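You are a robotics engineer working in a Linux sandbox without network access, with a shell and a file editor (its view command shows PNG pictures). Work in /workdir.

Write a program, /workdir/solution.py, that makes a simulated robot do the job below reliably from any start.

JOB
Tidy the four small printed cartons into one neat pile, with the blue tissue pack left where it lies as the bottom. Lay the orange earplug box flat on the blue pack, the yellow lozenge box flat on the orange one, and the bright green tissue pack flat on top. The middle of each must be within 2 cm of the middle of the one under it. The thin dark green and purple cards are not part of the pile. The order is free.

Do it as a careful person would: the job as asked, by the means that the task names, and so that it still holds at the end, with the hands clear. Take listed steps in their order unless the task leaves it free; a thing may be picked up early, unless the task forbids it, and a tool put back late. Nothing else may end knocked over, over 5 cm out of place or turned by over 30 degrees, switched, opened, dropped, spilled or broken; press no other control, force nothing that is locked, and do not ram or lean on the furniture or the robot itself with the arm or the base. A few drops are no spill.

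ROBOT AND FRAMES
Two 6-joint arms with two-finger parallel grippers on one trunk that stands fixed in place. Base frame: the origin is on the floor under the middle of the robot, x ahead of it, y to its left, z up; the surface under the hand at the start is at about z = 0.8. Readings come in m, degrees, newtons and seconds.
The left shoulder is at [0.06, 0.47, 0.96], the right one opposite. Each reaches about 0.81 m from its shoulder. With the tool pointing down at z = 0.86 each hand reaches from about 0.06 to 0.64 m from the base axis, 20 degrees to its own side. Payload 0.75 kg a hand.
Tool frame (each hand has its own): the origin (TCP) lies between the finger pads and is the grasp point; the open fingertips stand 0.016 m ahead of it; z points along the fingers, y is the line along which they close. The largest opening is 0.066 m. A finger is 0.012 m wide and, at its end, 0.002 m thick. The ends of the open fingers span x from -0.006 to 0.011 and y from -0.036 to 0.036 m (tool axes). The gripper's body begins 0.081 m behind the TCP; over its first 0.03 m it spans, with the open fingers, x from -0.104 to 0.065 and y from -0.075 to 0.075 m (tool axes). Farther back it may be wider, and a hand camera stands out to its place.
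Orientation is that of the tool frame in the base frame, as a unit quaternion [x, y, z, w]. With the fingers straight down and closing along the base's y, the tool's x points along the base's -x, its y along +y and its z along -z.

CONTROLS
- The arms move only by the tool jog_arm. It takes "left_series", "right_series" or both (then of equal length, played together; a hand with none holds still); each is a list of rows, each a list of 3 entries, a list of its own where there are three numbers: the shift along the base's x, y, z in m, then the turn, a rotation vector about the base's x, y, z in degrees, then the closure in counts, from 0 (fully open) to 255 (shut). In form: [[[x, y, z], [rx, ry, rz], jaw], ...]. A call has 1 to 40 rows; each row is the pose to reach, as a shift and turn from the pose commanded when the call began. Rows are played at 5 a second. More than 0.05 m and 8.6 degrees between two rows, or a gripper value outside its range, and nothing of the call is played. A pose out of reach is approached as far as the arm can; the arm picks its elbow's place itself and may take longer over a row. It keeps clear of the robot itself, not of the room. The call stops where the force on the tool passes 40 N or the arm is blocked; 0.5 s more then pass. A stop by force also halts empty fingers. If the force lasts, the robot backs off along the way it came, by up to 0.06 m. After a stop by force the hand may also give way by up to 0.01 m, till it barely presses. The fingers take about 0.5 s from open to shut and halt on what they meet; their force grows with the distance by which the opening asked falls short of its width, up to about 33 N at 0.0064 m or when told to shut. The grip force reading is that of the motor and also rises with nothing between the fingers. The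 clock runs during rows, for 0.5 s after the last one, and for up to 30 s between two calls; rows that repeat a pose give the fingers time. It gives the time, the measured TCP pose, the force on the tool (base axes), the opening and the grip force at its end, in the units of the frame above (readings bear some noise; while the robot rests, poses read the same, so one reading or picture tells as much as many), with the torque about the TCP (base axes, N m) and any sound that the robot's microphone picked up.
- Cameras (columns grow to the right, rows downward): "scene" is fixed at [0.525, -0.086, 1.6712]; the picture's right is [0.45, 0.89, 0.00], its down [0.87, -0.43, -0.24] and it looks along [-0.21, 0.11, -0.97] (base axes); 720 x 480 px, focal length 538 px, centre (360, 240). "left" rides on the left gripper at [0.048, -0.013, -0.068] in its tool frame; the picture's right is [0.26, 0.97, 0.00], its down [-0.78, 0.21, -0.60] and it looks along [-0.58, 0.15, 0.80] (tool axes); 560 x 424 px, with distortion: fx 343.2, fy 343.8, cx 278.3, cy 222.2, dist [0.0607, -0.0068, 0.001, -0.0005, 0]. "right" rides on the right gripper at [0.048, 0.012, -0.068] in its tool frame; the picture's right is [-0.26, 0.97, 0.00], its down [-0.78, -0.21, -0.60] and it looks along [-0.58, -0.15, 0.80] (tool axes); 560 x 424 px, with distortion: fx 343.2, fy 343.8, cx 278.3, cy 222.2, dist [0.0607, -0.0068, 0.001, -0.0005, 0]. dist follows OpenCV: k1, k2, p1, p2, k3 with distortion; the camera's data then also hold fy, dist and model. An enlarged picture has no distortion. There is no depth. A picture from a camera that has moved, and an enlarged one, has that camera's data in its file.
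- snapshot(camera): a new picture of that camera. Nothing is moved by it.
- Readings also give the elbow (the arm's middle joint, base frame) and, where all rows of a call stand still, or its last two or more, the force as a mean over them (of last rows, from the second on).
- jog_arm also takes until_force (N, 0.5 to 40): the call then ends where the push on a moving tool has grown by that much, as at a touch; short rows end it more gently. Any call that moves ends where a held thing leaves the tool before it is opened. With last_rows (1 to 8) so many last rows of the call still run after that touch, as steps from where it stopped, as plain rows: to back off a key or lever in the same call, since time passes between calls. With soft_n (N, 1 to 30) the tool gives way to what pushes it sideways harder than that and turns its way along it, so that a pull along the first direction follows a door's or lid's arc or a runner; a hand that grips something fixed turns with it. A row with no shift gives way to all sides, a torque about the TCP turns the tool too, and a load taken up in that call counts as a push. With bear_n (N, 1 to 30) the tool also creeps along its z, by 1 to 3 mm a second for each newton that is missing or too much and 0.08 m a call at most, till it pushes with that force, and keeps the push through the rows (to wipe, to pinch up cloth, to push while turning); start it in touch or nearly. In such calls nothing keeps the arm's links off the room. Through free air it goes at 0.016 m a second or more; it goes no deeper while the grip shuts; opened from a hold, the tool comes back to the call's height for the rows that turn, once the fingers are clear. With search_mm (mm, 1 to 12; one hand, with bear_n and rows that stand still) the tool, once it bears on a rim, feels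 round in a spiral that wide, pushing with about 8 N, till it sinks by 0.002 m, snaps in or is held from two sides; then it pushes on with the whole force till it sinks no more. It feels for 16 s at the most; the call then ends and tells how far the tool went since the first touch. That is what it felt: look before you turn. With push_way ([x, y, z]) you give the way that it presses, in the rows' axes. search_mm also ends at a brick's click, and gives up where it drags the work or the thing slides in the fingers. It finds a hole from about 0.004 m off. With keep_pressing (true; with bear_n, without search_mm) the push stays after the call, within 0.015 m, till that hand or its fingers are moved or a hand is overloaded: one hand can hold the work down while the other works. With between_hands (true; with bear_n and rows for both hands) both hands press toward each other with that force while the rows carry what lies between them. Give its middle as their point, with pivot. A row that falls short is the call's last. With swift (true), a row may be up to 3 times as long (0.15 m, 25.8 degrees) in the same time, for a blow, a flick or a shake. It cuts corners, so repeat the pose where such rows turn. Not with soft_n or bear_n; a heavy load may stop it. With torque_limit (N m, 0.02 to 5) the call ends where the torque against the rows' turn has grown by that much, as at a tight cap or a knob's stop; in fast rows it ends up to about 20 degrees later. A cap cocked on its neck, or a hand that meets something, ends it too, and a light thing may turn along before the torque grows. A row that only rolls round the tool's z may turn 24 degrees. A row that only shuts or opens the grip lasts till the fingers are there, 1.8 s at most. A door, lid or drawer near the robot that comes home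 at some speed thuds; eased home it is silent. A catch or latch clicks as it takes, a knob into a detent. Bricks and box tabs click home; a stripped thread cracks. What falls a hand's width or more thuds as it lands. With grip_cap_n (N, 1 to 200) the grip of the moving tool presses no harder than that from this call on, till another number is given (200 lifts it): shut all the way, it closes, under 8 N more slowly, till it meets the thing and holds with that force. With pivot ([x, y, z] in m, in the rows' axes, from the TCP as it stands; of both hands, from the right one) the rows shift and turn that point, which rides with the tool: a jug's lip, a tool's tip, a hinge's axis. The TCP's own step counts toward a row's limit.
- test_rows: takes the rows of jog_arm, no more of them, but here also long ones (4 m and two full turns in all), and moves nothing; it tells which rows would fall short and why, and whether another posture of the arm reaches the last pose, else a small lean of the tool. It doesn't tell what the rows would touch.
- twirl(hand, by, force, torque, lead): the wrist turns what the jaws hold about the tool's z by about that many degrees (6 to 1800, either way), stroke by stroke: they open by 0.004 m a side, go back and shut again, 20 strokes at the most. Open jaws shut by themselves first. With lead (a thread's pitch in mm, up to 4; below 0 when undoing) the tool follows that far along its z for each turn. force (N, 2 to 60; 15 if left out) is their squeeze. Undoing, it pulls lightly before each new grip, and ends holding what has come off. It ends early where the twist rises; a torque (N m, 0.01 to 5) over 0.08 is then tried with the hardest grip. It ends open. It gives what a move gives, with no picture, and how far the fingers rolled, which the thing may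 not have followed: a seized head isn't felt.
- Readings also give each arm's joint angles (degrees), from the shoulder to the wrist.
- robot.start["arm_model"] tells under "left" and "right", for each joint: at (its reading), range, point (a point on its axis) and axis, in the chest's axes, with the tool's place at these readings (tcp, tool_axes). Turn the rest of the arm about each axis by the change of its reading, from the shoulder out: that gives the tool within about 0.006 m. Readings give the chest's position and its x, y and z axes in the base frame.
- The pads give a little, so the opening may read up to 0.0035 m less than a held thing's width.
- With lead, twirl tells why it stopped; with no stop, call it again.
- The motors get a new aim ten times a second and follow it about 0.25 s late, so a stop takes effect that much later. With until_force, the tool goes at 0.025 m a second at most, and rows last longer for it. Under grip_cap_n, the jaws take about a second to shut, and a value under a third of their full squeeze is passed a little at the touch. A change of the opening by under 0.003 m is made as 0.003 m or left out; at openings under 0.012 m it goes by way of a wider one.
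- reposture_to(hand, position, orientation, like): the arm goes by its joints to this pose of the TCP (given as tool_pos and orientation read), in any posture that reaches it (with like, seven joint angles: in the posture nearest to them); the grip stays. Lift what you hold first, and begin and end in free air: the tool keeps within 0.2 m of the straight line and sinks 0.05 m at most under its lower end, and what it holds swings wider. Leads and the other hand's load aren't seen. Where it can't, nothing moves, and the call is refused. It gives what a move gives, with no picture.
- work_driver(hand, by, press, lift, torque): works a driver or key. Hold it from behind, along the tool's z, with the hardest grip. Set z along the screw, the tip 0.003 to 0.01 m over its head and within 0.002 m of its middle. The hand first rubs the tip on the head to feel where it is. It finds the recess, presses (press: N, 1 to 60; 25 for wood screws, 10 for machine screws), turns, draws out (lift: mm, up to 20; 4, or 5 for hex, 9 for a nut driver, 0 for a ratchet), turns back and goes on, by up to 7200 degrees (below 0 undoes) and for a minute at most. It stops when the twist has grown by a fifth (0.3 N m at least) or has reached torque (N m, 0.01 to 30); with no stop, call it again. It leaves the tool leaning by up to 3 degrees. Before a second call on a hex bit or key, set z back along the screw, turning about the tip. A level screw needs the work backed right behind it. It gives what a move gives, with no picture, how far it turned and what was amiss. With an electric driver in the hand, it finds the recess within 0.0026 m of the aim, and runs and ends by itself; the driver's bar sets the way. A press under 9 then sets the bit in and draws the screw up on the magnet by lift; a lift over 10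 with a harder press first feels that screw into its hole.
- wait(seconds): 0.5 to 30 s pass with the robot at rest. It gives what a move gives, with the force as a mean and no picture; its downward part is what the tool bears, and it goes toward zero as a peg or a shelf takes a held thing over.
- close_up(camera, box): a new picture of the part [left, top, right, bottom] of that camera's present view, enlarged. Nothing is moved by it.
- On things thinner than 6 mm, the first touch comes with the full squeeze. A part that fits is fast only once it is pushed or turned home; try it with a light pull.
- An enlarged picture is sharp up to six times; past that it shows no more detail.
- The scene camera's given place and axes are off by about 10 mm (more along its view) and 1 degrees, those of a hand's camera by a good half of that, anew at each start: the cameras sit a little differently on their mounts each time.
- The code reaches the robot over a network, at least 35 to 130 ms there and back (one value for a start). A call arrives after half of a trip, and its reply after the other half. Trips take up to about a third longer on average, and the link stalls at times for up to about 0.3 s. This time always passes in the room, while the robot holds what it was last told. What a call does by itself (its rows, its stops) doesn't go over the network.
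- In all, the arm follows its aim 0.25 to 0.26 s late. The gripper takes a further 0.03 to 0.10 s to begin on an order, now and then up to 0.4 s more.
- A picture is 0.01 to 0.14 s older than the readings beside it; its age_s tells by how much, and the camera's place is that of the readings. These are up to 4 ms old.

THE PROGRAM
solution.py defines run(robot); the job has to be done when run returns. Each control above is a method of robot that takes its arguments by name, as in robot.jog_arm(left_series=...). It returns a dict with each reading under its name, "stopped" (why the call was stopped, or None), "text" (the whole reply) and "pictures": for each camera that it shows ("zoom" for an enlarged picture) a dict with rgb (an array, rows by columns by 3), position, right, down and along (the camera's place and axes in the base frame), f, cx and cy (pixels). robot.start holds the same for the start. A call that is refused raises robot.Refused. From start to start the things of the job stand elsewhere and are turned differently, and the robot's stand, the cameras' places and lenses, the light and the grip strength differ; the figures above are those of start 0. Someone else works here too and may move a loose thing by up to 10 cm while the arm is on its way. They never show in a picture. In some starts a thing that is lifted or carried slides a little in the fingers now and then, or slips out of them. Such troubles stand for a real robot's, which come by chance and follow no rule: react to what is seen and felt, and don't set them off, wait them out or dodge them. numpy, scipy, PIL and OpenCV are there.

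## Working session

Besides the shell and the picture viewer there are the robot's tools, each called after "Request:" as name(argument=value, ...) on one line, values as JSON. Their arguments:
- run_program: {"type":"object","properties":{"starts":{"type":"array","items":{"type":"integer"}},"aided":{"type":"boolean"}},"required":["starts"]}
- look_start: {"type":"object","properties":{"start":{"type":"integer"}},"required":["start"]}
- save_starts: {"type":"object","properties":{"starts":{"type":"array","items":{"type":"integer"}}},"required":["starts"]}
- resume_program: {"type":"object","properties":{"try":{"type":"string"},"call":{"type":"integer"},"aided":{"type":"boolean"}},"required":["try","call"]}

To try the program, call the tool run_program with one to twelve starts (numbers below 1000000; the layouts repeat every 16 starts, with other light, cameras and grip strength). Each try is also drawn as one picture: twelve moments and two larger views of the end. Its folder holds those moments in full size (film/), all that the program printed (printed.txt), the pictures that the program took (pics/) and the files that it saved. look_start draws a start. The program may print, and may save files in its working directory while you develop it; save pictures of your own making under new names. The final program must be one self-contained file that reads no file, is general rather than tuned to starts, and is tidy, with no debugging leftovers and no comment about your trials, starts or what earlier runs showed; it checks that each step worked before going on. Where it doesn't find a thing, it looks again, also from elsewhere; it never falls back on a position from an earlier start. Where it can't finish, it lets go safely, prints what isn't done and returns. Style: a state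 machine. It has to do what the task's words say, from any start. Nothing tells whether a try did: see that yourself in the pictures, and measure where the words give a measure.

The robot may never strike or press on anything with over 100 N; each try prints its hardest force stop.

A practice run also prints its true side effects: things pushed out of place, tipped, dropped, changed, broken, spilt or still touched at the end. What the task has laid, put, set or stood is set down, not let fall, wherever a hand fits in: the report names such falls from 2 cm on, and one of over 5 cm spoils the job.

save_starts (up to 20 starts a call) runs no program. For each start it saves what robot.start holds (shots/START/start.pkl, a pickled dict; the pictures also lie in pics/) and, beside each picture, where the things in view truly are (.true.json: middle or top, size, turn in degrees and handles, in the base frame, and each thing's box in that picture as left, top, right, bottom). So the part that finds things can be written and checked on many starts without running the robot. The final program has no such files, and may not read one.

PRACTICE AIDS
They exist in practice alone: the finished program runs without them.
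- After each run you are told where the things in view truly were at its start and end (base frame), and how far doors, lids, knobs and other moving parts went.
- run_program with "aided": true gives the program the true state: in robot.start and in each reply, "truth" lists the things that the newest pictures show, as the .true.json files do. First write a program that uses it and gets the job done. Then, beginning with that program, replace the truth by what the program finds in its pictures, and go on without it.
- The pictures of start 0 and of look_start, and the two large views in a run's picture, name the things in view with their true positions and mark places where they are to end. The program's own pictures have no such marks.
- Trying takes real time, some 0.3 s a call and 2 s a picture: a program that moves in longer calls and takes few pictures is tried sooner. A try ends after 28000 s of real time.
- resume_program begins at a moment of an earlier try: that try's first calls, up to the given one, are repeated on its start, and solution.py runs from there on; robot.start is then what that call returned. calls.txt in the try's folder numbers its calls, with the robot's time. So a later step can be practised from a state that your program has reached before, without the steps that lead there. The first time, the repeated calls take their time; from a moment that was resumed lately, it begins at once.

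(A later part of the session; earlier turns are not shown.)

View /workdir/my/a.png

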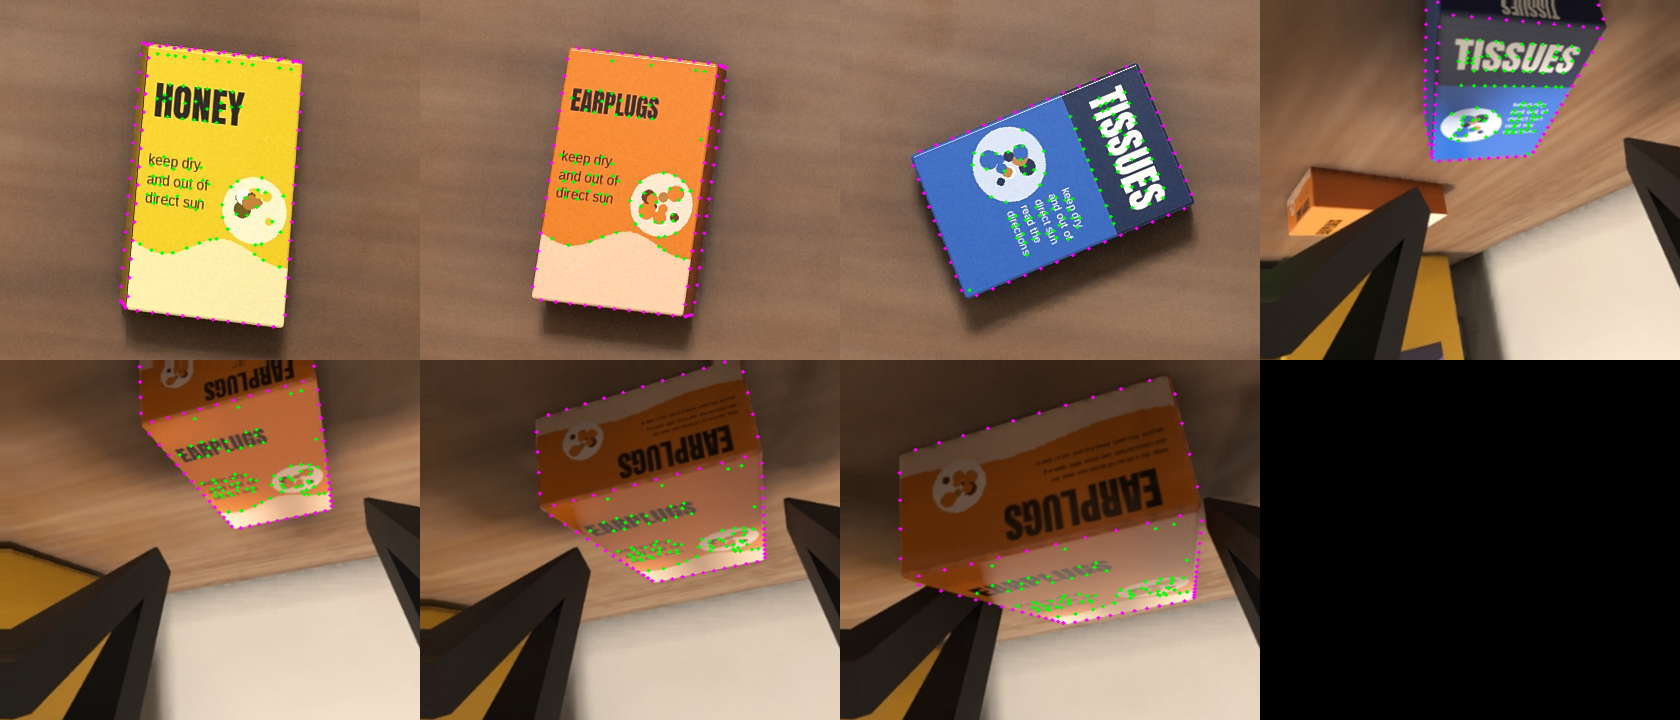

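```bash
cd /workdir; ls; ls src my runs; wc -l src/*; cat src/a_head.py src/b_vision.py
```

```text
my
pics
runs
shots
solution.py
src
start0
my:
a.png
an.py
b.png
build.sh
colors.py
dev.py
dev_park.py
finger.pkl
fingerfit.py
kin.py
lib.py
mounts.pkl
scenes0.png
scenes1.png
scenes2.png
scenes3.png
t2.py
t_close.py
t_fric.py
t_fric2.py
t_hand.py
t_mount.py
t_plan.py
t_room.py
t_room2.py
t_scene.py
tools.py

runs:
002_start0
005_start6
006_start6
007_start15
007_start5
007_start9
008_start6
009_start0
009_start6

src:
a_head.py
b_vision.py
c_find.py
d_room.py
d_scene.py
e_arm.py
f_plan.py
g_job.py
   90 src/a_head.py
  216 src/b_vision.py
  132 src/c_find.py
  103 src/d_room.py
   81 src/d_scene.py
  144 src/e_arm.py
  198 src/f_plan.py
  275 src/g_job.py
 1239 total
"""Piles the orange, yellow and green cartons on the blue tissue pack."""

import itertools
from dataclasses import dataclass, fields
from enum import Enum, auto

import cv2
import numpy as np
from scipy.spatial.transform import Rotation

PILE = ("blue", "orange", "yellow", "green")
HANDS = ("left", "right")
TABLE = 0.8
HALF = np.array([0.0425, 0.026, 0.0125])  # half a carton's length, width and thickness
THICKNESS = 2 * HALF[2]
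OPENING = 0.066
UP = np.array([0.0, 0.0, 1.0])
SIGNS = np.array(list(itertools.product((-1, 1), repeat=3)), float)

# Corners of one finger in the tool frame; y counts from the edge of the opening.
FINGER = np.array([
    [0.0009, -0.0007, 0.016], [0.0106, -0.0007, 0.016], [0.0009, 0.0013, 0.016], [0.0106, 0.0013, 0.016],
    [-0.0207, 0.0052, -0.0452], [0.027, 0.0052, -0.0452], [-0.0207, 0.0271, -0.0452], [0.0232, 0.0271, -0.0452]])


# ---------------------------------------------------------------- geometry

def frame(position=(0, 0, 0), axes=np.eye(3)):
    pose = np.eye(4)
    pose[:3, :3], pose[:3, 3] = axes, position
    return pose


def turn(axis, degrees):
    return Rotation.from_euler(axis, degrees, degrees=True).as_matrix()


def rotvec(axes):
    return Rotation.from_matrix(axes).as_rotvec(degrees=True)


def apply(pose, points):
    return points @ np.swapaxes(pose[..., :3, :3], -1, -2) + (pose[..., None, :3, 3] if pose.ndim > 2 else pose[:3, 3])


def nudged(pose, steps):
    """The pose shifted (m) and turned about its own origin (degrees), for one step or many."""
    steps = np.asarray(steps, float)
    out = np.broadcast_to(pose, steps.shape[:-1] + (4, 4)).copy()
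    out[..., :3, :3] = Rotation.from_rotvec(steps[..., 3:], degrees=True).as_matrix() @ pose[:3, :3]
    out[..., :3, 3] += steps[..., :3]
    return out


def shifted(pose, shift):
    return frame(pose[:3, 3] + shift, pose[:3, :3])


def step_between(start, end):
    return np.r_[end[:3, 3] - start[:3, 3], rotvec(end[:3, :3] @ start[:3, :3].T)]


def heading(pose):
    return np.degrees(np.arctan2(pose[1, 0], pose[0, 0]))


def tilt(pose):
    return np.degrees(np.arccos(min(1.0, abs(pose[2, 2]))))


def apart(one, other):
    return np.linalg.norm(one[:2, 3] - other[:2, 3])


def twist(one, other):
    """The angle between the long sides of two cartons."""
    return abs((heading(one) - heading(other) + 90) % 180 - 90)


def lying(x, y, yaw, level=0):
    return frame((x, y, TABLE + HALF[2] + level * THICKNESS), turn("z", yaw))


def finger_corners(side, width):
    return (FINGER + (0, width / 2, 0)) * (1, side, 1)


def ramp(values, low, high):
    return np.clip((values - low) / (high - low), 0, 1)


# ---------------------------------------------------------------- pictures

WOOD_CHROMA = np.array([0.246, 0.387])  # log red over green, log yellow over blue
HUES = {"orange": (60, 13), "yellow": (88, 13), "green": (160, 35), "blue": (-118, 24)}  # middle, half width
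FAINT, TINT = 0.2, 0.12  # the contrast at which an edge counts half, and the weight of a colour that ends there


class View:
    """A picture without distortion, its colours relative to the table's wood, and its camera."""

    def __init__(self, picture):
        self.f, self.centre = picture["f"], np.array([picture["cx"], picture["cy"]], float)
        self.pose = frame(picture["position"], np.column_stack([picture[k] for k in ("right", "down", "along")]))
        rgb = picture["rgb"].astype(np.float32)
        self.hidden = np.zeros(rgb.shape[:2], bool)
        if "dist" in picture:
            ideal = np.array([[self.f, 0, self.centre[0]], [0, self.f, self.centre[1]], [0, 0, 1]])
            real = ideal.copy()
            real[1, 1] = picture["fy"]
            maps = cv2.initUndistortRectifyMap(real, np.array(picture["dist"], float), None, ideal,
                                               rgb.shape[1::-1], cv2.CV_32FC1)
            self.hidden = cv2.remap(np.ones(rgb.shape[:2], np.float32), *maps, cv2.INTER_LINEAR) < 0.99
            rgb = cv2.remap(rgb, *maps, cv2.INTER_LINEAR, borderMode=cv2.BORDER_REPLICATE)
        self.rgb = rgb
        red, green, blue = cv2.split(np.log(cv2.GaussianBlur(rgb, (0, 0), 0.8) + 15))
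        light, a, b = (red + green + blue) / 3, red - green, (red + green) / 2 - blue
        wood = (abs(a - WOOD_CHROMA[0]) < 0.1) & (abs(b - WOOD_CHROMA[1]) < 0.13)
        if wood.mean() > 0.05:
            a = a - np.clip(np.median(a[wood]) - WOOD_CHROMA[0], -0.06, 0.06)
            b = b - np.clip(np.median(b[wood]) - WOOD_CHROMA[1], -0.07, 0.07)
            self.light = light - np.percentile(light[wood], 70)
        else:
            self.light = light - np.median(light)
        self.features = np.dstack([0.6 * light, a, b]).astype(np.float32)
        self.chroma, self.hue = np.hypot(a, b), np.degrees(np.arctan2(b, a))

    @property
    def eye(self):
        return self.pose[:3, 3]

    def project(self, points):
        local = (points - self.eye) @ self.pose[:3, :3]
        return local[..., :2] / np.maximum(local[..., 2:], 0.003) * self.f + self.centre

    def on_level(self, pixels, height):
        """Where the rays through these pixels meet a level plane."""
        rays = np.c_[(pixels - self.centre) / self.f, np.ones(len(pixels))] @ self.pose[:3, :3].T
        return self.eye + rays * ((height - self.eye[2]) / np.minimum(rays[:, 2], -1e-3))[:, None]

    def silhouette(self, points):
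        mask = np.zeros(self.hidden.shape, np.uint8)
        cv2.fillConvexPoly(mask, cv2.convexHull(np.clip(self.project(points), -9000, 9000).round().astype(np.int32)), 1)
        return mask > 0

    def hue_near(self, middle, reach):
        return ramp(abs((self.hue - middle + 180) % 360 - 180), reach + 4, reach - 4)

    def colour(self, name):
        """How surely each pixel has this carton's colour, from 0 to 1."""
        if name == "orange":
            strength = ramp(self.chroma + 0.7 * np.clip(self.light, 0, 0.45), 0.62, 0.74)
        else:
            strength = ramp(self.chroma, *{"yellow": (0.22, 0.38), "green": (0.08, 0.2), "blue": (0.14, 0.28)}[name])
        return strength * self.hue_near(*HUES[name])

    def likeness(self, name):
        """1 for the carton's colour, 0 for white print and -1 for everything else."""
        own = self.colour(name)
        white = ramp(self.light, 0.25, 0.45) * ramp(self.chroma, 0.4, 0.25)
        return own - (1 - own) * (1 - white)

    def grey(self):
        """The pixels with the dull, dark colour of the robot."""
        return (self.chroma < 0.16) & (self.light < -0.25)


@dataclass
class Outline:
    """Points on a solid's edges, in its own frame."""

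    points: np.ndarray  # each with a second point a little farther along the edge
    inward: np.ndarray  # a point on the inner side of each
    rim: np.ndarray  # whether the edge is seen against the background
    change: np.ndarray = None  # for an edge in the print, the way in which the colour changes across it

    def __post_init__(self):
        if self.change is None:
            self.change = np.zeros((len(self.rim), 3))
        self.printed = self.change.any(1)
        self.weight = np.where(self.rim, 1.0, 0.5)

    @staticmethod
    def join(parts):
        return Outline(*(np.concatenate([getattr(part, field.name) for part in parts]) for field in fields(Outline)))


class OutlineFit:
    """Lays a solid's outline on the edges of a picture, helped by a map of the solid's colour."""

    def __init__(self, view, likeness, hidden):
        self.view = view
        self.layers = np.dstack([view.features, likeness]).astype(np.float32)
        self.layers[hidden] = np.nan

    def outline(self, pose):
        raise NotImplementedError

    def _read(self, pixels):
        flat = pixels.reshape(len(pixels), -1, 2).astype(np.float32)
        values = cv2.remap(self.layers, flat[..., 0], flat[..., 1], cv2.INTER_LINEAR,
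                           borderMode=cv2.BORDER_CONSTANT, borderValue=(np.nan,) * 4)
        return values.reshape(pixels.shape[:-1] + (4,))

    def _support(self, outline, pixels, normals, gap):
        """How much the picture looks like the solid's edges at these pixels; NaN where it can't be seen."""
        change = (self._read(pixels - gap * normals) - self._read(pixels + gap * normals))[..., :3]
        contrast = np.linalg.norm(change, axis=-1)
        tint = (self._read(pixels - (gap + 1) * normals) - self._read(pixels + (gap + 1) * normals))[..., 3]
        return (np.where(outline.printed, (change * outline.change).sum(-1), contrast) / (contrast + FAINT)
                + TINT * outline.rim * tint)

    def _trace(self, outline, poses):
        """The pixels of the outline's points, and its outward normals there."""
        pixels = self.view.project(apply(poses, outline.points[:, 0]))
        along = self.view.project(apply(poses, outline.points[:, 1])) - pixels
        normals = along[..., ::-1] * (1, -1) / (np.linalg.norm(along, axis=-1, keepdims=True) + 1e-9)
        outward = pixels - self.view.project(apply(poses, outline.inward))
        return pixels, normals * np.sign((normals * outward).sum(-1, keepdims=True))

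    def rate(self, pose, steps, gap):
        """The mean support of the outline for each of these nudges of the pose; unseen points get a middling one."""
        outline = self.outline(pose)
        support = self._support(outline, *self._trace(outline, nudged(pose, steps)), gap)
        return np.where(np.isnan(support), np.where(outline.printed, 0.2, 0.45), support) @ outline.weight / outline.weight.sum()

    def refine(self, pose, prior, spread, reach):
        """Draws the outline onto the edges within reach (pixels), holding the pose near the prior."""
        probes = np.diag([1e-4] * 3 + [0.1] * 3)
        for window in np.r_[np.geomspace(reach, 1.5, 7), 1.5, 1.5]:
            outline = self.outline(pose)
            pixels, normals = self._trace(outline, pose)
            offsets = np.linspace(-2.5, 2.5, 21)[:, None] * window
            support = np.mean([self._support(outline, pixels + offsets[..., None] * normals + slide * normals[:, ::-1] * (1, -1),
                                             normals, max(1.2, 0.3 * window)) for slide in (-2, 0, 2)], axis=0)
            seen = ~np.isnan(support[7:14]).any(0)
            support = np.nan_to_num(support)
            belief = np.exp(12 * support - 0.5 * (offsets / window) ** 2)
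            belief /= belief.sum(0)
            found = (belief * offsets).sum(0)
            variance = (belief * (offsets - found) ** 2).sum(0) + 0.3
            weight = seen * ramp((belief * support).sum(0), 0.15, 0.6) / (variance + found ** 2 / 2) * outline.weight
            moved = self.view.project(apply(nudged(pose, probes), outline.points[:, 0])) - pixels
            slopes = (moved * normals).sum(-1).T / probes.diagonal() * spread
            normal = slopes.T @ (slopes * weight[:, None]) + 4 * np.eye(6)
            pull = slopes.T @ (weight * found) + 4 * step_between(pose, prior) / spread
            pose = nudged(pose, np.linalg.solve(normal, pull) * spread)
        return pose

    def quality(self, pose):
        """The mean support of the rim where it is seen, the share of it that is seen, and the print's mean support."""
        outline = self.outline(pose)
        support = self._support(outline, *self._trace(outline, pose), 1.5)
        rim, printed = (support[part & ~np.isnan(support)] for part in (outline.rim, outline.printed))
        return rim.sum() / max(len(rim), 1), len(rim) / outline.rim.sum(), printed.sum() / max(len(printed), 20)

    def search(self, prior, spread, gap, tries=4):
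        """The best fit from many nudges of the prior."""
        random = np.random.default_rng(0)
        steps = np.vstack([np.zeros(6), random.normal(size=(1500, 6)) * spread * (1, 1, 1, 0.6, 0.6, 1)])
        steps = steps[np.argsort(-self.rate(prior, steps, gap))[:40]]
        for scale in (0.35, 0.15):
            steps = np.vstack([steps, np.repeat(steps, 20, axis=0) + random.normal(size=(800, 6)) * spread * scale])
            rating = self.rate(prior, steps, gap * (0.4 + scale)).reshape(-1)
            families = np.c_[rating[:40], rating[40:].reshape(40, 20)]
            best = families.argmax(1)
            pick = np.where(best == 0, np.arange(40), 40 + 20 * np.arange(40) + best - 1)
            steps = steps[pick[np.argsort(-families.max(1))]]
        fits = [self.refine(nudged(prior, step), prior, spread, gap * 0.7) for step in np.r_[steps[:tries], np.zeros((1, 6))]]
        return max(fits, key=lambda fit: self.rate(fit, np.zeros((1, 6)), 1.5)[0]
                   - 0.003 * ((step_between(prior, fit) / spread) ** 2).sum())


def edge_points(start, end, count):
    """Points along an edge, each with a second one just beyond it."""
    shares = (np.arange(count) + 0.7) / (count + 0.4)
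    return start + np.stack([shares, shares + 0.01], axis=1)[..., None] * (end - start)


class FingersFit(OutlineFit):
    """The open fingers, in a view whose camera is given in the tool frame; poses turn about that camera."""

    def __init__(self, view):
        super().__init__(view, 2 * ramp(view.chroma, 0.3, 0.15) * ramp(view.light, 0.1, -0.25) - 1, view.hidden)

    def outline(self, pose):
        points, inward = [], []
        for side in (-1, 1):
            ends = finger_corners(side, OPENING) - self.view.eye
            hull = cv2.convexHull(self.view.project(apply(pose, ends)).astype(np.float32), returnPoints=False)[:, 0]
            for first, second in zip(hull, np.roll(hull, -1)):
                first, second = sorted((first, second))
                if second >= 4 > first:
                    points.append(edge_points(ends[first], ends[first] + 0.6 * (ends[second] - ends[first]), 12))
                elif second < 4 and (second - first) != 2:
                    points.append(edge_points(ends[first], ends[second], 6))
            inward += [ends.mean(0)] * (sum(map(len, points)) - len(inward))
        return Outline(np.vstack(points), np.array(inward), np.ones(len(inward), bool))


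def find_mount(view, tool):
    """The camera's true pose in the tool frame, from where it sees the open fingers, and the fit's support."""
    view.pose = np.linalg.inv(tool) @ view.pose
    fit, nominal = FingersFit(view), frame(view.eye)
    pose = fit.search(nominal, np.array([0.006, 0.005, 0.007, 0.6, 0.6, 0.6]), 10)
    return nominal @ np.linalg.inv(pose) @ view.pose, fit.quality(pose)[0]
```

```bash
cd /workdir; cat src/c_find.py src/d_room.py src/d_scene.py
```

```text
# ---------------------------------------------------------------- finding things

RESTS = (np.eye(3), turn("x", 90), turn("y", 90))  # flat, on a long side, on an end


@dataclass
class Sighting:
    pose: np.ndarray
    support: float  # how well the outline lies on edges
    seen: float  # the share of the outline that is in sight
    printed: float  # how well the carton's print, where it is known, lies on the picture
    fill: float  # how well the carton's colour fills the outline
    cover: float  # the share of that colour nearby that lies within the outline

    @property
    def merit(self):
        return self.support * min(1.0, 0.6 + self.seen / 2) + self.printed + 0.4 * self.fill + 0.6 * self.cover

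    @property
    def sound(self):
        return self.seen > 0.3 and self.cover > 0.8 and (self.support > 0.55 and self.fill > -0.1 or self.support > 0.35 and self.printed > 0.25)


def corners(pose, grow=0.0):
    return apply(pose, SIGNS * (HALF + grow))


def height_of(pose):
    """How far the carton's middle lies above its lowest corner."""
    return abs(pose[2, :3]) @ HALF


def level_of(pose):
    """How many cartons lie beneath this one."""
    return round((pose[2, 3] - height_of(pose) - TABLE) / THICKNESS)


def overlap(one, other):
    """Whether the ground plans of two cartons share more than a sliver."""
    plans = [cv2.convexHull((corners(pose, -0.002)[:, :2] * 1000).astype(np.float32)) for pose in (one, other)]
    return cv2.intersectConvexConvex(*plans)[0] > 20


def read_print(view, pose):
    """The edges in the print on those faces of a carton that the view shows well, as one outline for each."""
    cell, faces = 0.0005, []
    for axis, side in itertools.product(range(3), (-1, 1)):
        normal, (first, second) = side * np.eye(3)[axis], np.delete(np.eye(3), axis, 0)
        sight = apply(np.linalg.inv(pose), view.eye) - normal * HALF
        if sight @ normal < 0.3 * np.linalg.norm(sight):
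            continue
        u, v = np.meshgrid(*(np.arange(0.001 - HALF @ way, HALF @ way - 0.001, cell) for way in (first, second)))
        points = normal * HALF + u[..., None] * first + v[..., None] * second
        pixels = view.project(apply(pose, points)).astype(np.float32)
        face = cv2.remap(np.where(view.hidden[..., None], np.nan, view.features), pixels[..., 0], pixels[..., 1],
                         cv2.INTER_LINEAR, borderMode=cv2.BORDER_CONSTANT, borderValue=(np.nan,) * 3)
        slopes = np.nan_to_num(np.stack(np.gradient(cv2.GaussianBlur(face, (7, 7), 1.4), axis=(1, 0)), axis=2))
        ways, strengths, changes = np.linalg.svd(slopes, full_matrices=False)
        strength = np.pad((strengths[..., 0] - strengths[..., 1])[3:-3, 3:-3], 3)
        peaks = (strength == cv2.dilate(strength, np.ones((7, 7)))) & (strength > 0.012)
        across = ways[peaks][:, :, 0] @ (first, second) * cell
        if peaks.any():
            faces.append((normal, Outline(np.stack([points[peaks], points[peaks] + np.cross(normal, across)], axis=1),
                                          points[peaks] + across, np.zeros(peaks.sum(), bool), changes[peaks][:, 0])))
    return faces


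class CartonFit(OutlineFit):
    def __init__(self, view, name, covered=(), faces=()):
        """covered lists the corners of solids that stand before the carton; faces is its print, where known."""
        self.faces = faces
        self.likeness, self.own = view.likeness(name), view.colour(name) > 0.5
        self.hidden = view.hidden | (cv2.morphologyEx(view.grey().astype(np.uint8), cv2.MORPH_OPEN, np.ones((7, 7))) > 0)
        for solid in covered:
            self.hidden |= cv2.dilate(view.silhouette(solid).astype(np.uint8), np.ones((5, 5))) > 0
        super().__init__(view, self.likeness, self.hidden)

    def outline(self, pose):
        eye = (self.view.eye - pose[:3, 3]) @ pose[:3, :3]
        points, rim = [], []
        for axis, count in enumerate((14, 10, 4)):
            for corner in SIGNS[SIGNS[:, axis] < 0]:
                facing = np.delete(corner * eye > HALF, axis).sum()
                if facing:
                    points.append(edge_points(corner * HALF, corner * HALF + 2 * HALF * np.eye(3)[axis], count))
                    rim += [facing == 1] * count
        prints = [face for normal, face in self.faces if (eye - normal * HALF) @ normal > 0.2 * np.linalg.norm(eye)]
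        return Outline.join([Outline(np.vstack(points), np.zeros((len(rim), 3)), np.array(rim))] + prints)

    def judge(self, pose):
        inside = self.view.silhouette(corners(pose)) & ~self.hidden
        within = (self.view.silhouette(corners(pose, 0.002)) & self.own & ~self.hidden).sum()
        nearby = (self.view.silhouette(corners(pose, 0.015)) & self.own & ~self.hidden).sum()
        fill = self.likeness[inside].mean() if inside.any() else -1.0
        trifle = (0.012 * self.pixels_per_metre(pose)) ** 2
        return Sighting(pose, *self.quality(pose), fill, (within + trifle) / (nearby + trifle))

    def pixels_per_metre(self, pose):
        return self.view.f / np.linalg.norm(pose[:3, 3] - self.view.eye)

    def near(self, prior, spread):
        """The carton's pose where it is known to within spread (three shifts, three turns)."""
        spread = np.array(spread, float)
        gap = np.clip(0.003 * self.pixels_per_metre(prior), 2, 10)
        return self.judge(self.search(prior, spread, gap))

    def patches(self, height):
        """The places, at this height, of the carton-sized patches of its colour, the largest first."""
        mask = cv2.morphologyEx((self.own & ~self.hidden).astype(np.uint8), cv2.MORPH_CLOSE, np.ones((5, 5)))
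        mask = cv2.morphologyEx(mask, cv2.MORPH_OPEN, np.ones((3, 3)))
        _, _, stats, middles = cv2.connectedComponentsWithStats(mask)
        places = self.view.on_level(middles[1:], height)
        areas = stats[1:, cv2.CC_STAT_AREA] * (np.linalg.norm(places - self.view.eye, axis=1) / self.view.f) ** 2
        return [places[k] for k in np.argsort(-areas) if 0.0003 < areas[k] < 0.009]

    def resting(self, place, floor, rest):
        """The best pose near a place for a carton that rests in this way on a floor of this height."""
        span = np.arange(-0.024, 0.025, 0.004)
        steps = np.array([(x, y, 0, 0, 0, 0) for x in span for y in span])
        middle = floor + height_of(frame(axes=rest))
        place = self.view.on_level(self.view.project(place)[None], middle + 0.005)[0]
        gap = max(2.0, 0.0035 * self.pixels_per_metre(frame(place)))
        starts = []
        for yaw in range(0, 180, 10):
            pose = frame((*place[:2], middle), turn("z", yaw) @ rest)
            rating = self.rate(pose, steps, gap)
            starts.append((rating.max(), nudged(pose, steps[rating.argmax()])))
        starts.sort(key=lambda entry: -entry[0])
        spread = np.array([0.02, 0.02, 0.002, 0.1, 0.1, 20])
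        return max((self.judge(self.refine(pose, pose, spread, gap)) for _, pose in starts[:3]), key=lambda s: s.merit)


# ---------------------------------------------------------------- the room

GAME_HEIGHT, DESK_HEIGHT, CLUTTER_HEIGHT = 0.43, 0.09, 0.028  # the arcade game, its key desk, the calculator
TABLE_DEPTH, GAME_DEPTH, DESK_DEPTH = 0.42, 0.27, 0.37  # how far their fronts stand from the wall


def box(low, high, pose=np.eye(4)):
    """An obstacle as its pose and half sizes."""
    low, high = np.array(low, float), np.array(high, float)
    return pose @ frame((low + high) / 2), (high - low) / 2


PLATFORM = box((-0.4, -1, 0), (0.2, 1, TABLE + 0.04))  # the plate that carries the arms


def overhead(view, layer, x, y, height):
    """A picture layer as it lies on a level plane; NaN where the camera doesn't see."""
    pixels = view.project(np.stack([x, y, np.full_like(x, height)], axis=-1)).astype(np.float32)
    return cv2.remap(layer.astype(np.float32), pixels[..., 0], pixels[..., 1], cv2.INTER_LINEAR,
                     borderMode=cv2.BORDER_CONSTANT, borderValue=np.nan)


def find_table(view):
    """A frame on the table's back edge, x toward the wall, from whichever of its long edges are in sight."""
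    wood = np.minimum(view.chroma, 0.4) * view.hue_near(57, 20)
    cell, kernel = 0.002, np.r_[np.ones(6), 0, -np.ones(6)][None] / 6
    depth, across = np.meshgrid(np.arange(0.1, 0.85, cell), np.arange(-0.25, 0.4, 0.005))
    span, edges = round(TABLE_DEPTH / cell), []
    for yaw in np.arange(-4, 4.1, 0.5):
        x = depth - across * np.tan(np.radians(yaw))
        back, front = (np.nan_to_num(cv2.filter2D(overhead(view, layer, x, across, TABLE), -1, kernel)).mean(0)
                       for layer in (wood, wood * ramp(view.light, -1.0, -0.3)))
        rating = back[span:] - 0.3 * front[:-span]
        edges.append((rating.max(), yaw, depth[0, span + rating.argmax()]))
    _, yaw, back = max(edges)
    return frame((back, 0, TABLE), turn("z", yaw))


def game_boxes(edge, side):
    return [box((-GAME_DEPTH, side - 0.3, 0), (0, side, GAME_HEIGHT), edge),
            box((-DESK_DEPTH, side - 0.3, 0), (0, side, DESK_HEIGHT), edge)]


def find_game(view, edge, cartons):
    """The y, in the edge's frame, of the arcade game's inner side. Unseen, it is taken to stand just out of sight."""
    gold, navy = view.hue_near(80, 9) * (view.chroma > 0.7), view.hue_near(-99, 14) * (view.chroma > 0.25)
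    mask = (gold > 0.5) | (navy > 0.5)
    for pose in cartons:
        mask &= ~view.silhouette(corners(pose, 0.005))
    mask = cv2.morphologyEx(mask.astype(np.uint8), cv2.MORPH_OPEN, np.ones((4, 4)))
    _, labels, stats, _ = cv2.connectedComponentsWithStats(mask)
    rows, columns = np.nonzero(mask & (stats[labels, cv2.CC_STAT_AREA] > 150))
    pixels = np.c_[columns, rows].astype(float)
    foot, top = (apply(np.linalg.inv(edge), view.on_level(pixels, TABLE + rise)) for rise in (0, GAME_HEIGHT))
    side = np.minimum(foot[:, 1], top[:, 1])[(foot[:, 0] < -0.03) & (foot[:, 1] < -0.1)]
    if len(side) > 150:
        return np.sort(side)[-15]
    side = min([-0.15] + [pose[1, 3] - 0.1 for pose in cartons])
    while side > -0.5 and any(view.silhouette(apply(pose, SIGNS * half)).sum() > 600 for pose, half in game_boxes(edge, side)):
        side -= 0.01
    return side


def find_calculator(view, edge, cartons):
    """The calculator as an obstacle: a large pale thing on the table, full of dark print."""
    cell = 0.003
    x, y = np.meshgrid(np.arange(0.012 - TABLE_DEPTH, -0.02, cell), np.arange(-0.3, 0.7, cell))
    places = apply(edge, np.stack([x, y, 0 * x], axis=-1))
    pale = (view.chroma < 0.3) & (view.light > 0.1) & ((view.hue > 68) | (view.chroma < 0.08))
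    for pose in cartons:
        pale &= ~view.silhouette(corners(pose, 0.004))
    pale, light = (overhead(view, layer, places[..., 0], places[..., 1], TABLE + 0.022) for layer in (pale, view.light))
    mask = cv2.morphologyEx((pale > 0.5).astype(np.uint8), cv2.MORPH_CLOSE, np.ones((3, 3)))
    outlines = cv2.findContours(cv2.morphologyEx(mask, cv2.MORPH_OPEN, np.ones((2, 2))),
                                cv2.RETR_EXTERNAL, cv2.CHAIN_APPROX_SIMPLE)[0]
    found = []
    for hull in map(cv2.convexHull, outlines):
        inside = cv2.fillConvexPoly(np.zeros_like(mask), hull, 1) > 0
        if inside.sum() * cell ** 2 > 0.003 and (light[inside] < 0).mean() > 0.05:
            middle, size, yaw = cv2.minAreaRect(hull)
            pose = edge @ frame((x[0, 0] + middle[0] * cell, y[0, 0] + middle[1] * cell, 0), turn("z", yaw))
            half = np.array(size) * cell / 2 + 0.002
            found.append(box((*-half, 0), (*half, CLUTTER_HEIGHT), pose))
    return found


class Room:
    """The table, the wall behind it and the things on it that are no part of the job."""

    def __init__(self, view, cartons):
        self.edge = find_table(view)
        self.tall = [box((0.004, -2, -1), (1, 2, 2), self.edge)] + game_boxes(self.edge, find_game(view, self.edge, cartons))
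        self.low = find_calculator(view, self.edge, cartons)

    def shift(self, offset):
        self.edge = shifted(self.edge, offset)
        self.tall, self.low = ([(shifted(pose, offset), half) for pose, half in group] for group in (self.tall, self.low))

    def within(self, place, margin):
        x = apply(np.linalg.inv(self.edge), place)[..., 0]
        return (x > margin - TABLE_DEPTH) & (x < -margin)



# ---------------------------------------------------------------- the fixed camera

def on_level(view, pose, level):
    """The pose moved along the line of sight, to lie on so many other cartons."""
    height = TABLE + level * THICKNESS + height_of(pose)
    return frame(view.on_level(view.project(pose[:3, 3])[None], height)[0], pose[:3, :3])


def find_uncovered(view, name, level):
    """The pose of a carton that lies in plain view, taken to be on this level, or None."""
    fit, floor = CartonFit(view, name), TABLE + level * THICKNESS
    places = [place for place in fit.patches(floor + THICKNESS) if 0.1 < place[0] < 0.8 and abs(place[1]) < 0.65]
    sightings = [fit.resting(place, floor, RESTS[0]) for place in places[:4]]
    sightings = [sighting for sighting in sightings if sighting.sound and sighting.fill > 0.12]
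    return max(sightings, key=lambda sighting: sighting.merit).pose if sightings else None


class SceneCamera:
    def __init__(self, robot):
        self.robot = robot
        self.correction = np.zeros(3)  # from the camera's given place to its true one

    def _view(self, picture):
        view = View(picture)
        view.pose = shifted(view.pose, self.correction)
        return view

    def wide(self):
        return self._view(self.robot.snapshot(camera="scene")["pictures"]["scene"])

    def close(self, wide, place):
        """An enlarged view of this place."""
        size = np.array(wide.hidden.shape[::-1])
        half = np.array([1.5, 1.0]) * 0.07 * wide.f / np.linalg.norm(place - wide.eye)
        middle = np.clip(wide.project(place), half, size - half)
        box_ = np.r_[middle - half, middle + half].round().astype(int).tolist()
        return self._view(self.robot.close_up(camera="scene", box=box_)["pictures"]["zoom"])

    def read_print(self, wide, name, pose):
        """The print on a carton that lies in plain view."""
        view = self.close(wide, pose[:3, 3])
        return read_print(view, CartonFit(view, name).near(pose, (0.0015, 0.0015, 0.002, 0.3, 0.3, 1)).pose)

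    def _buried(self, wide, name, earlier, found):
        """The pose of a carton that others hide, or None if none of them can be lying on it."""
        old, level = earlier[name], level_of(earlier[name])
        above = {other: on_level(wide, pose, level + 1) if level_of(pose) <= level else pose for other, pose in found.items()}
        guesses = [old] if any(overlap(pose, old) for pose in above.values()) else []
        for other in found:
            if other in earlier and level_of(earlier[other]) == level + 1 and overlap(earlier[other], old):
                flip = turn("z", 180 * (found[other][:3, 0] @ earlier[other][:3, 0] < 0))
                guesses.append(above[other] @ frame(axes=flip) @ np.linalg.inv(earlier[other]) @ old)
        if not guesses:
            return None
        covered = [corners(pose) for pose in above.values() if any(overlap(pose, guess) for guess in guesses)]
        fit = CartonFit(self.close(wide, guesses[0][:3, 3]), name, covered)
        sightings = [fit.near(guess, (0.0015, 0.0015, 0.001, 0.1, 0.1, 1)) for guess in guesses]
        best = int(np.argmax([(sighting.support - 0.45) * sighting.seen + 0.3 * sighting.cover + 0.04 * (guess is old)
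                              for guess, sighting in zip(guesses, sightings)]))
        if sightings[best].cover > 0.75:
            return guesses[best]
        return fit.near(guesses[best], (0.016, 0.016, 0.001, 0.1, 0.1, 15)).pose

    def survey(self, earlier):
        """A wide view and the poses of the cartons, given where they lay before."""
        wide = self.wide()
        levels = {name: level_of(earlier[name]) if name in earlier else 0 for name in PILE}
        found = {name: find_uncovered(wide, name, levels[name]) for name in PILE}
        found = {name: pose for name, pose in found.items() if pose is not None}
        for name in sorted(set(earlier) - set(found), key=levels.get, reverse=True):
            pose = self._buried(wide, name, earlier, found)
            if pose is not None:
                found = {name: pose, **found}
        cartons = {}
        for name, pose in found.items():
            options = [on_level(wide, pose, level) for level in (levels[name], *range(len(PILE)))]
            cartons[name] = next((option for option in options if level_of(option) == max(
                (level_of(other) + 1 for other in cartons.values() if overlap(option, other)), default=0)), options[1])
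        return wide, cartons
```

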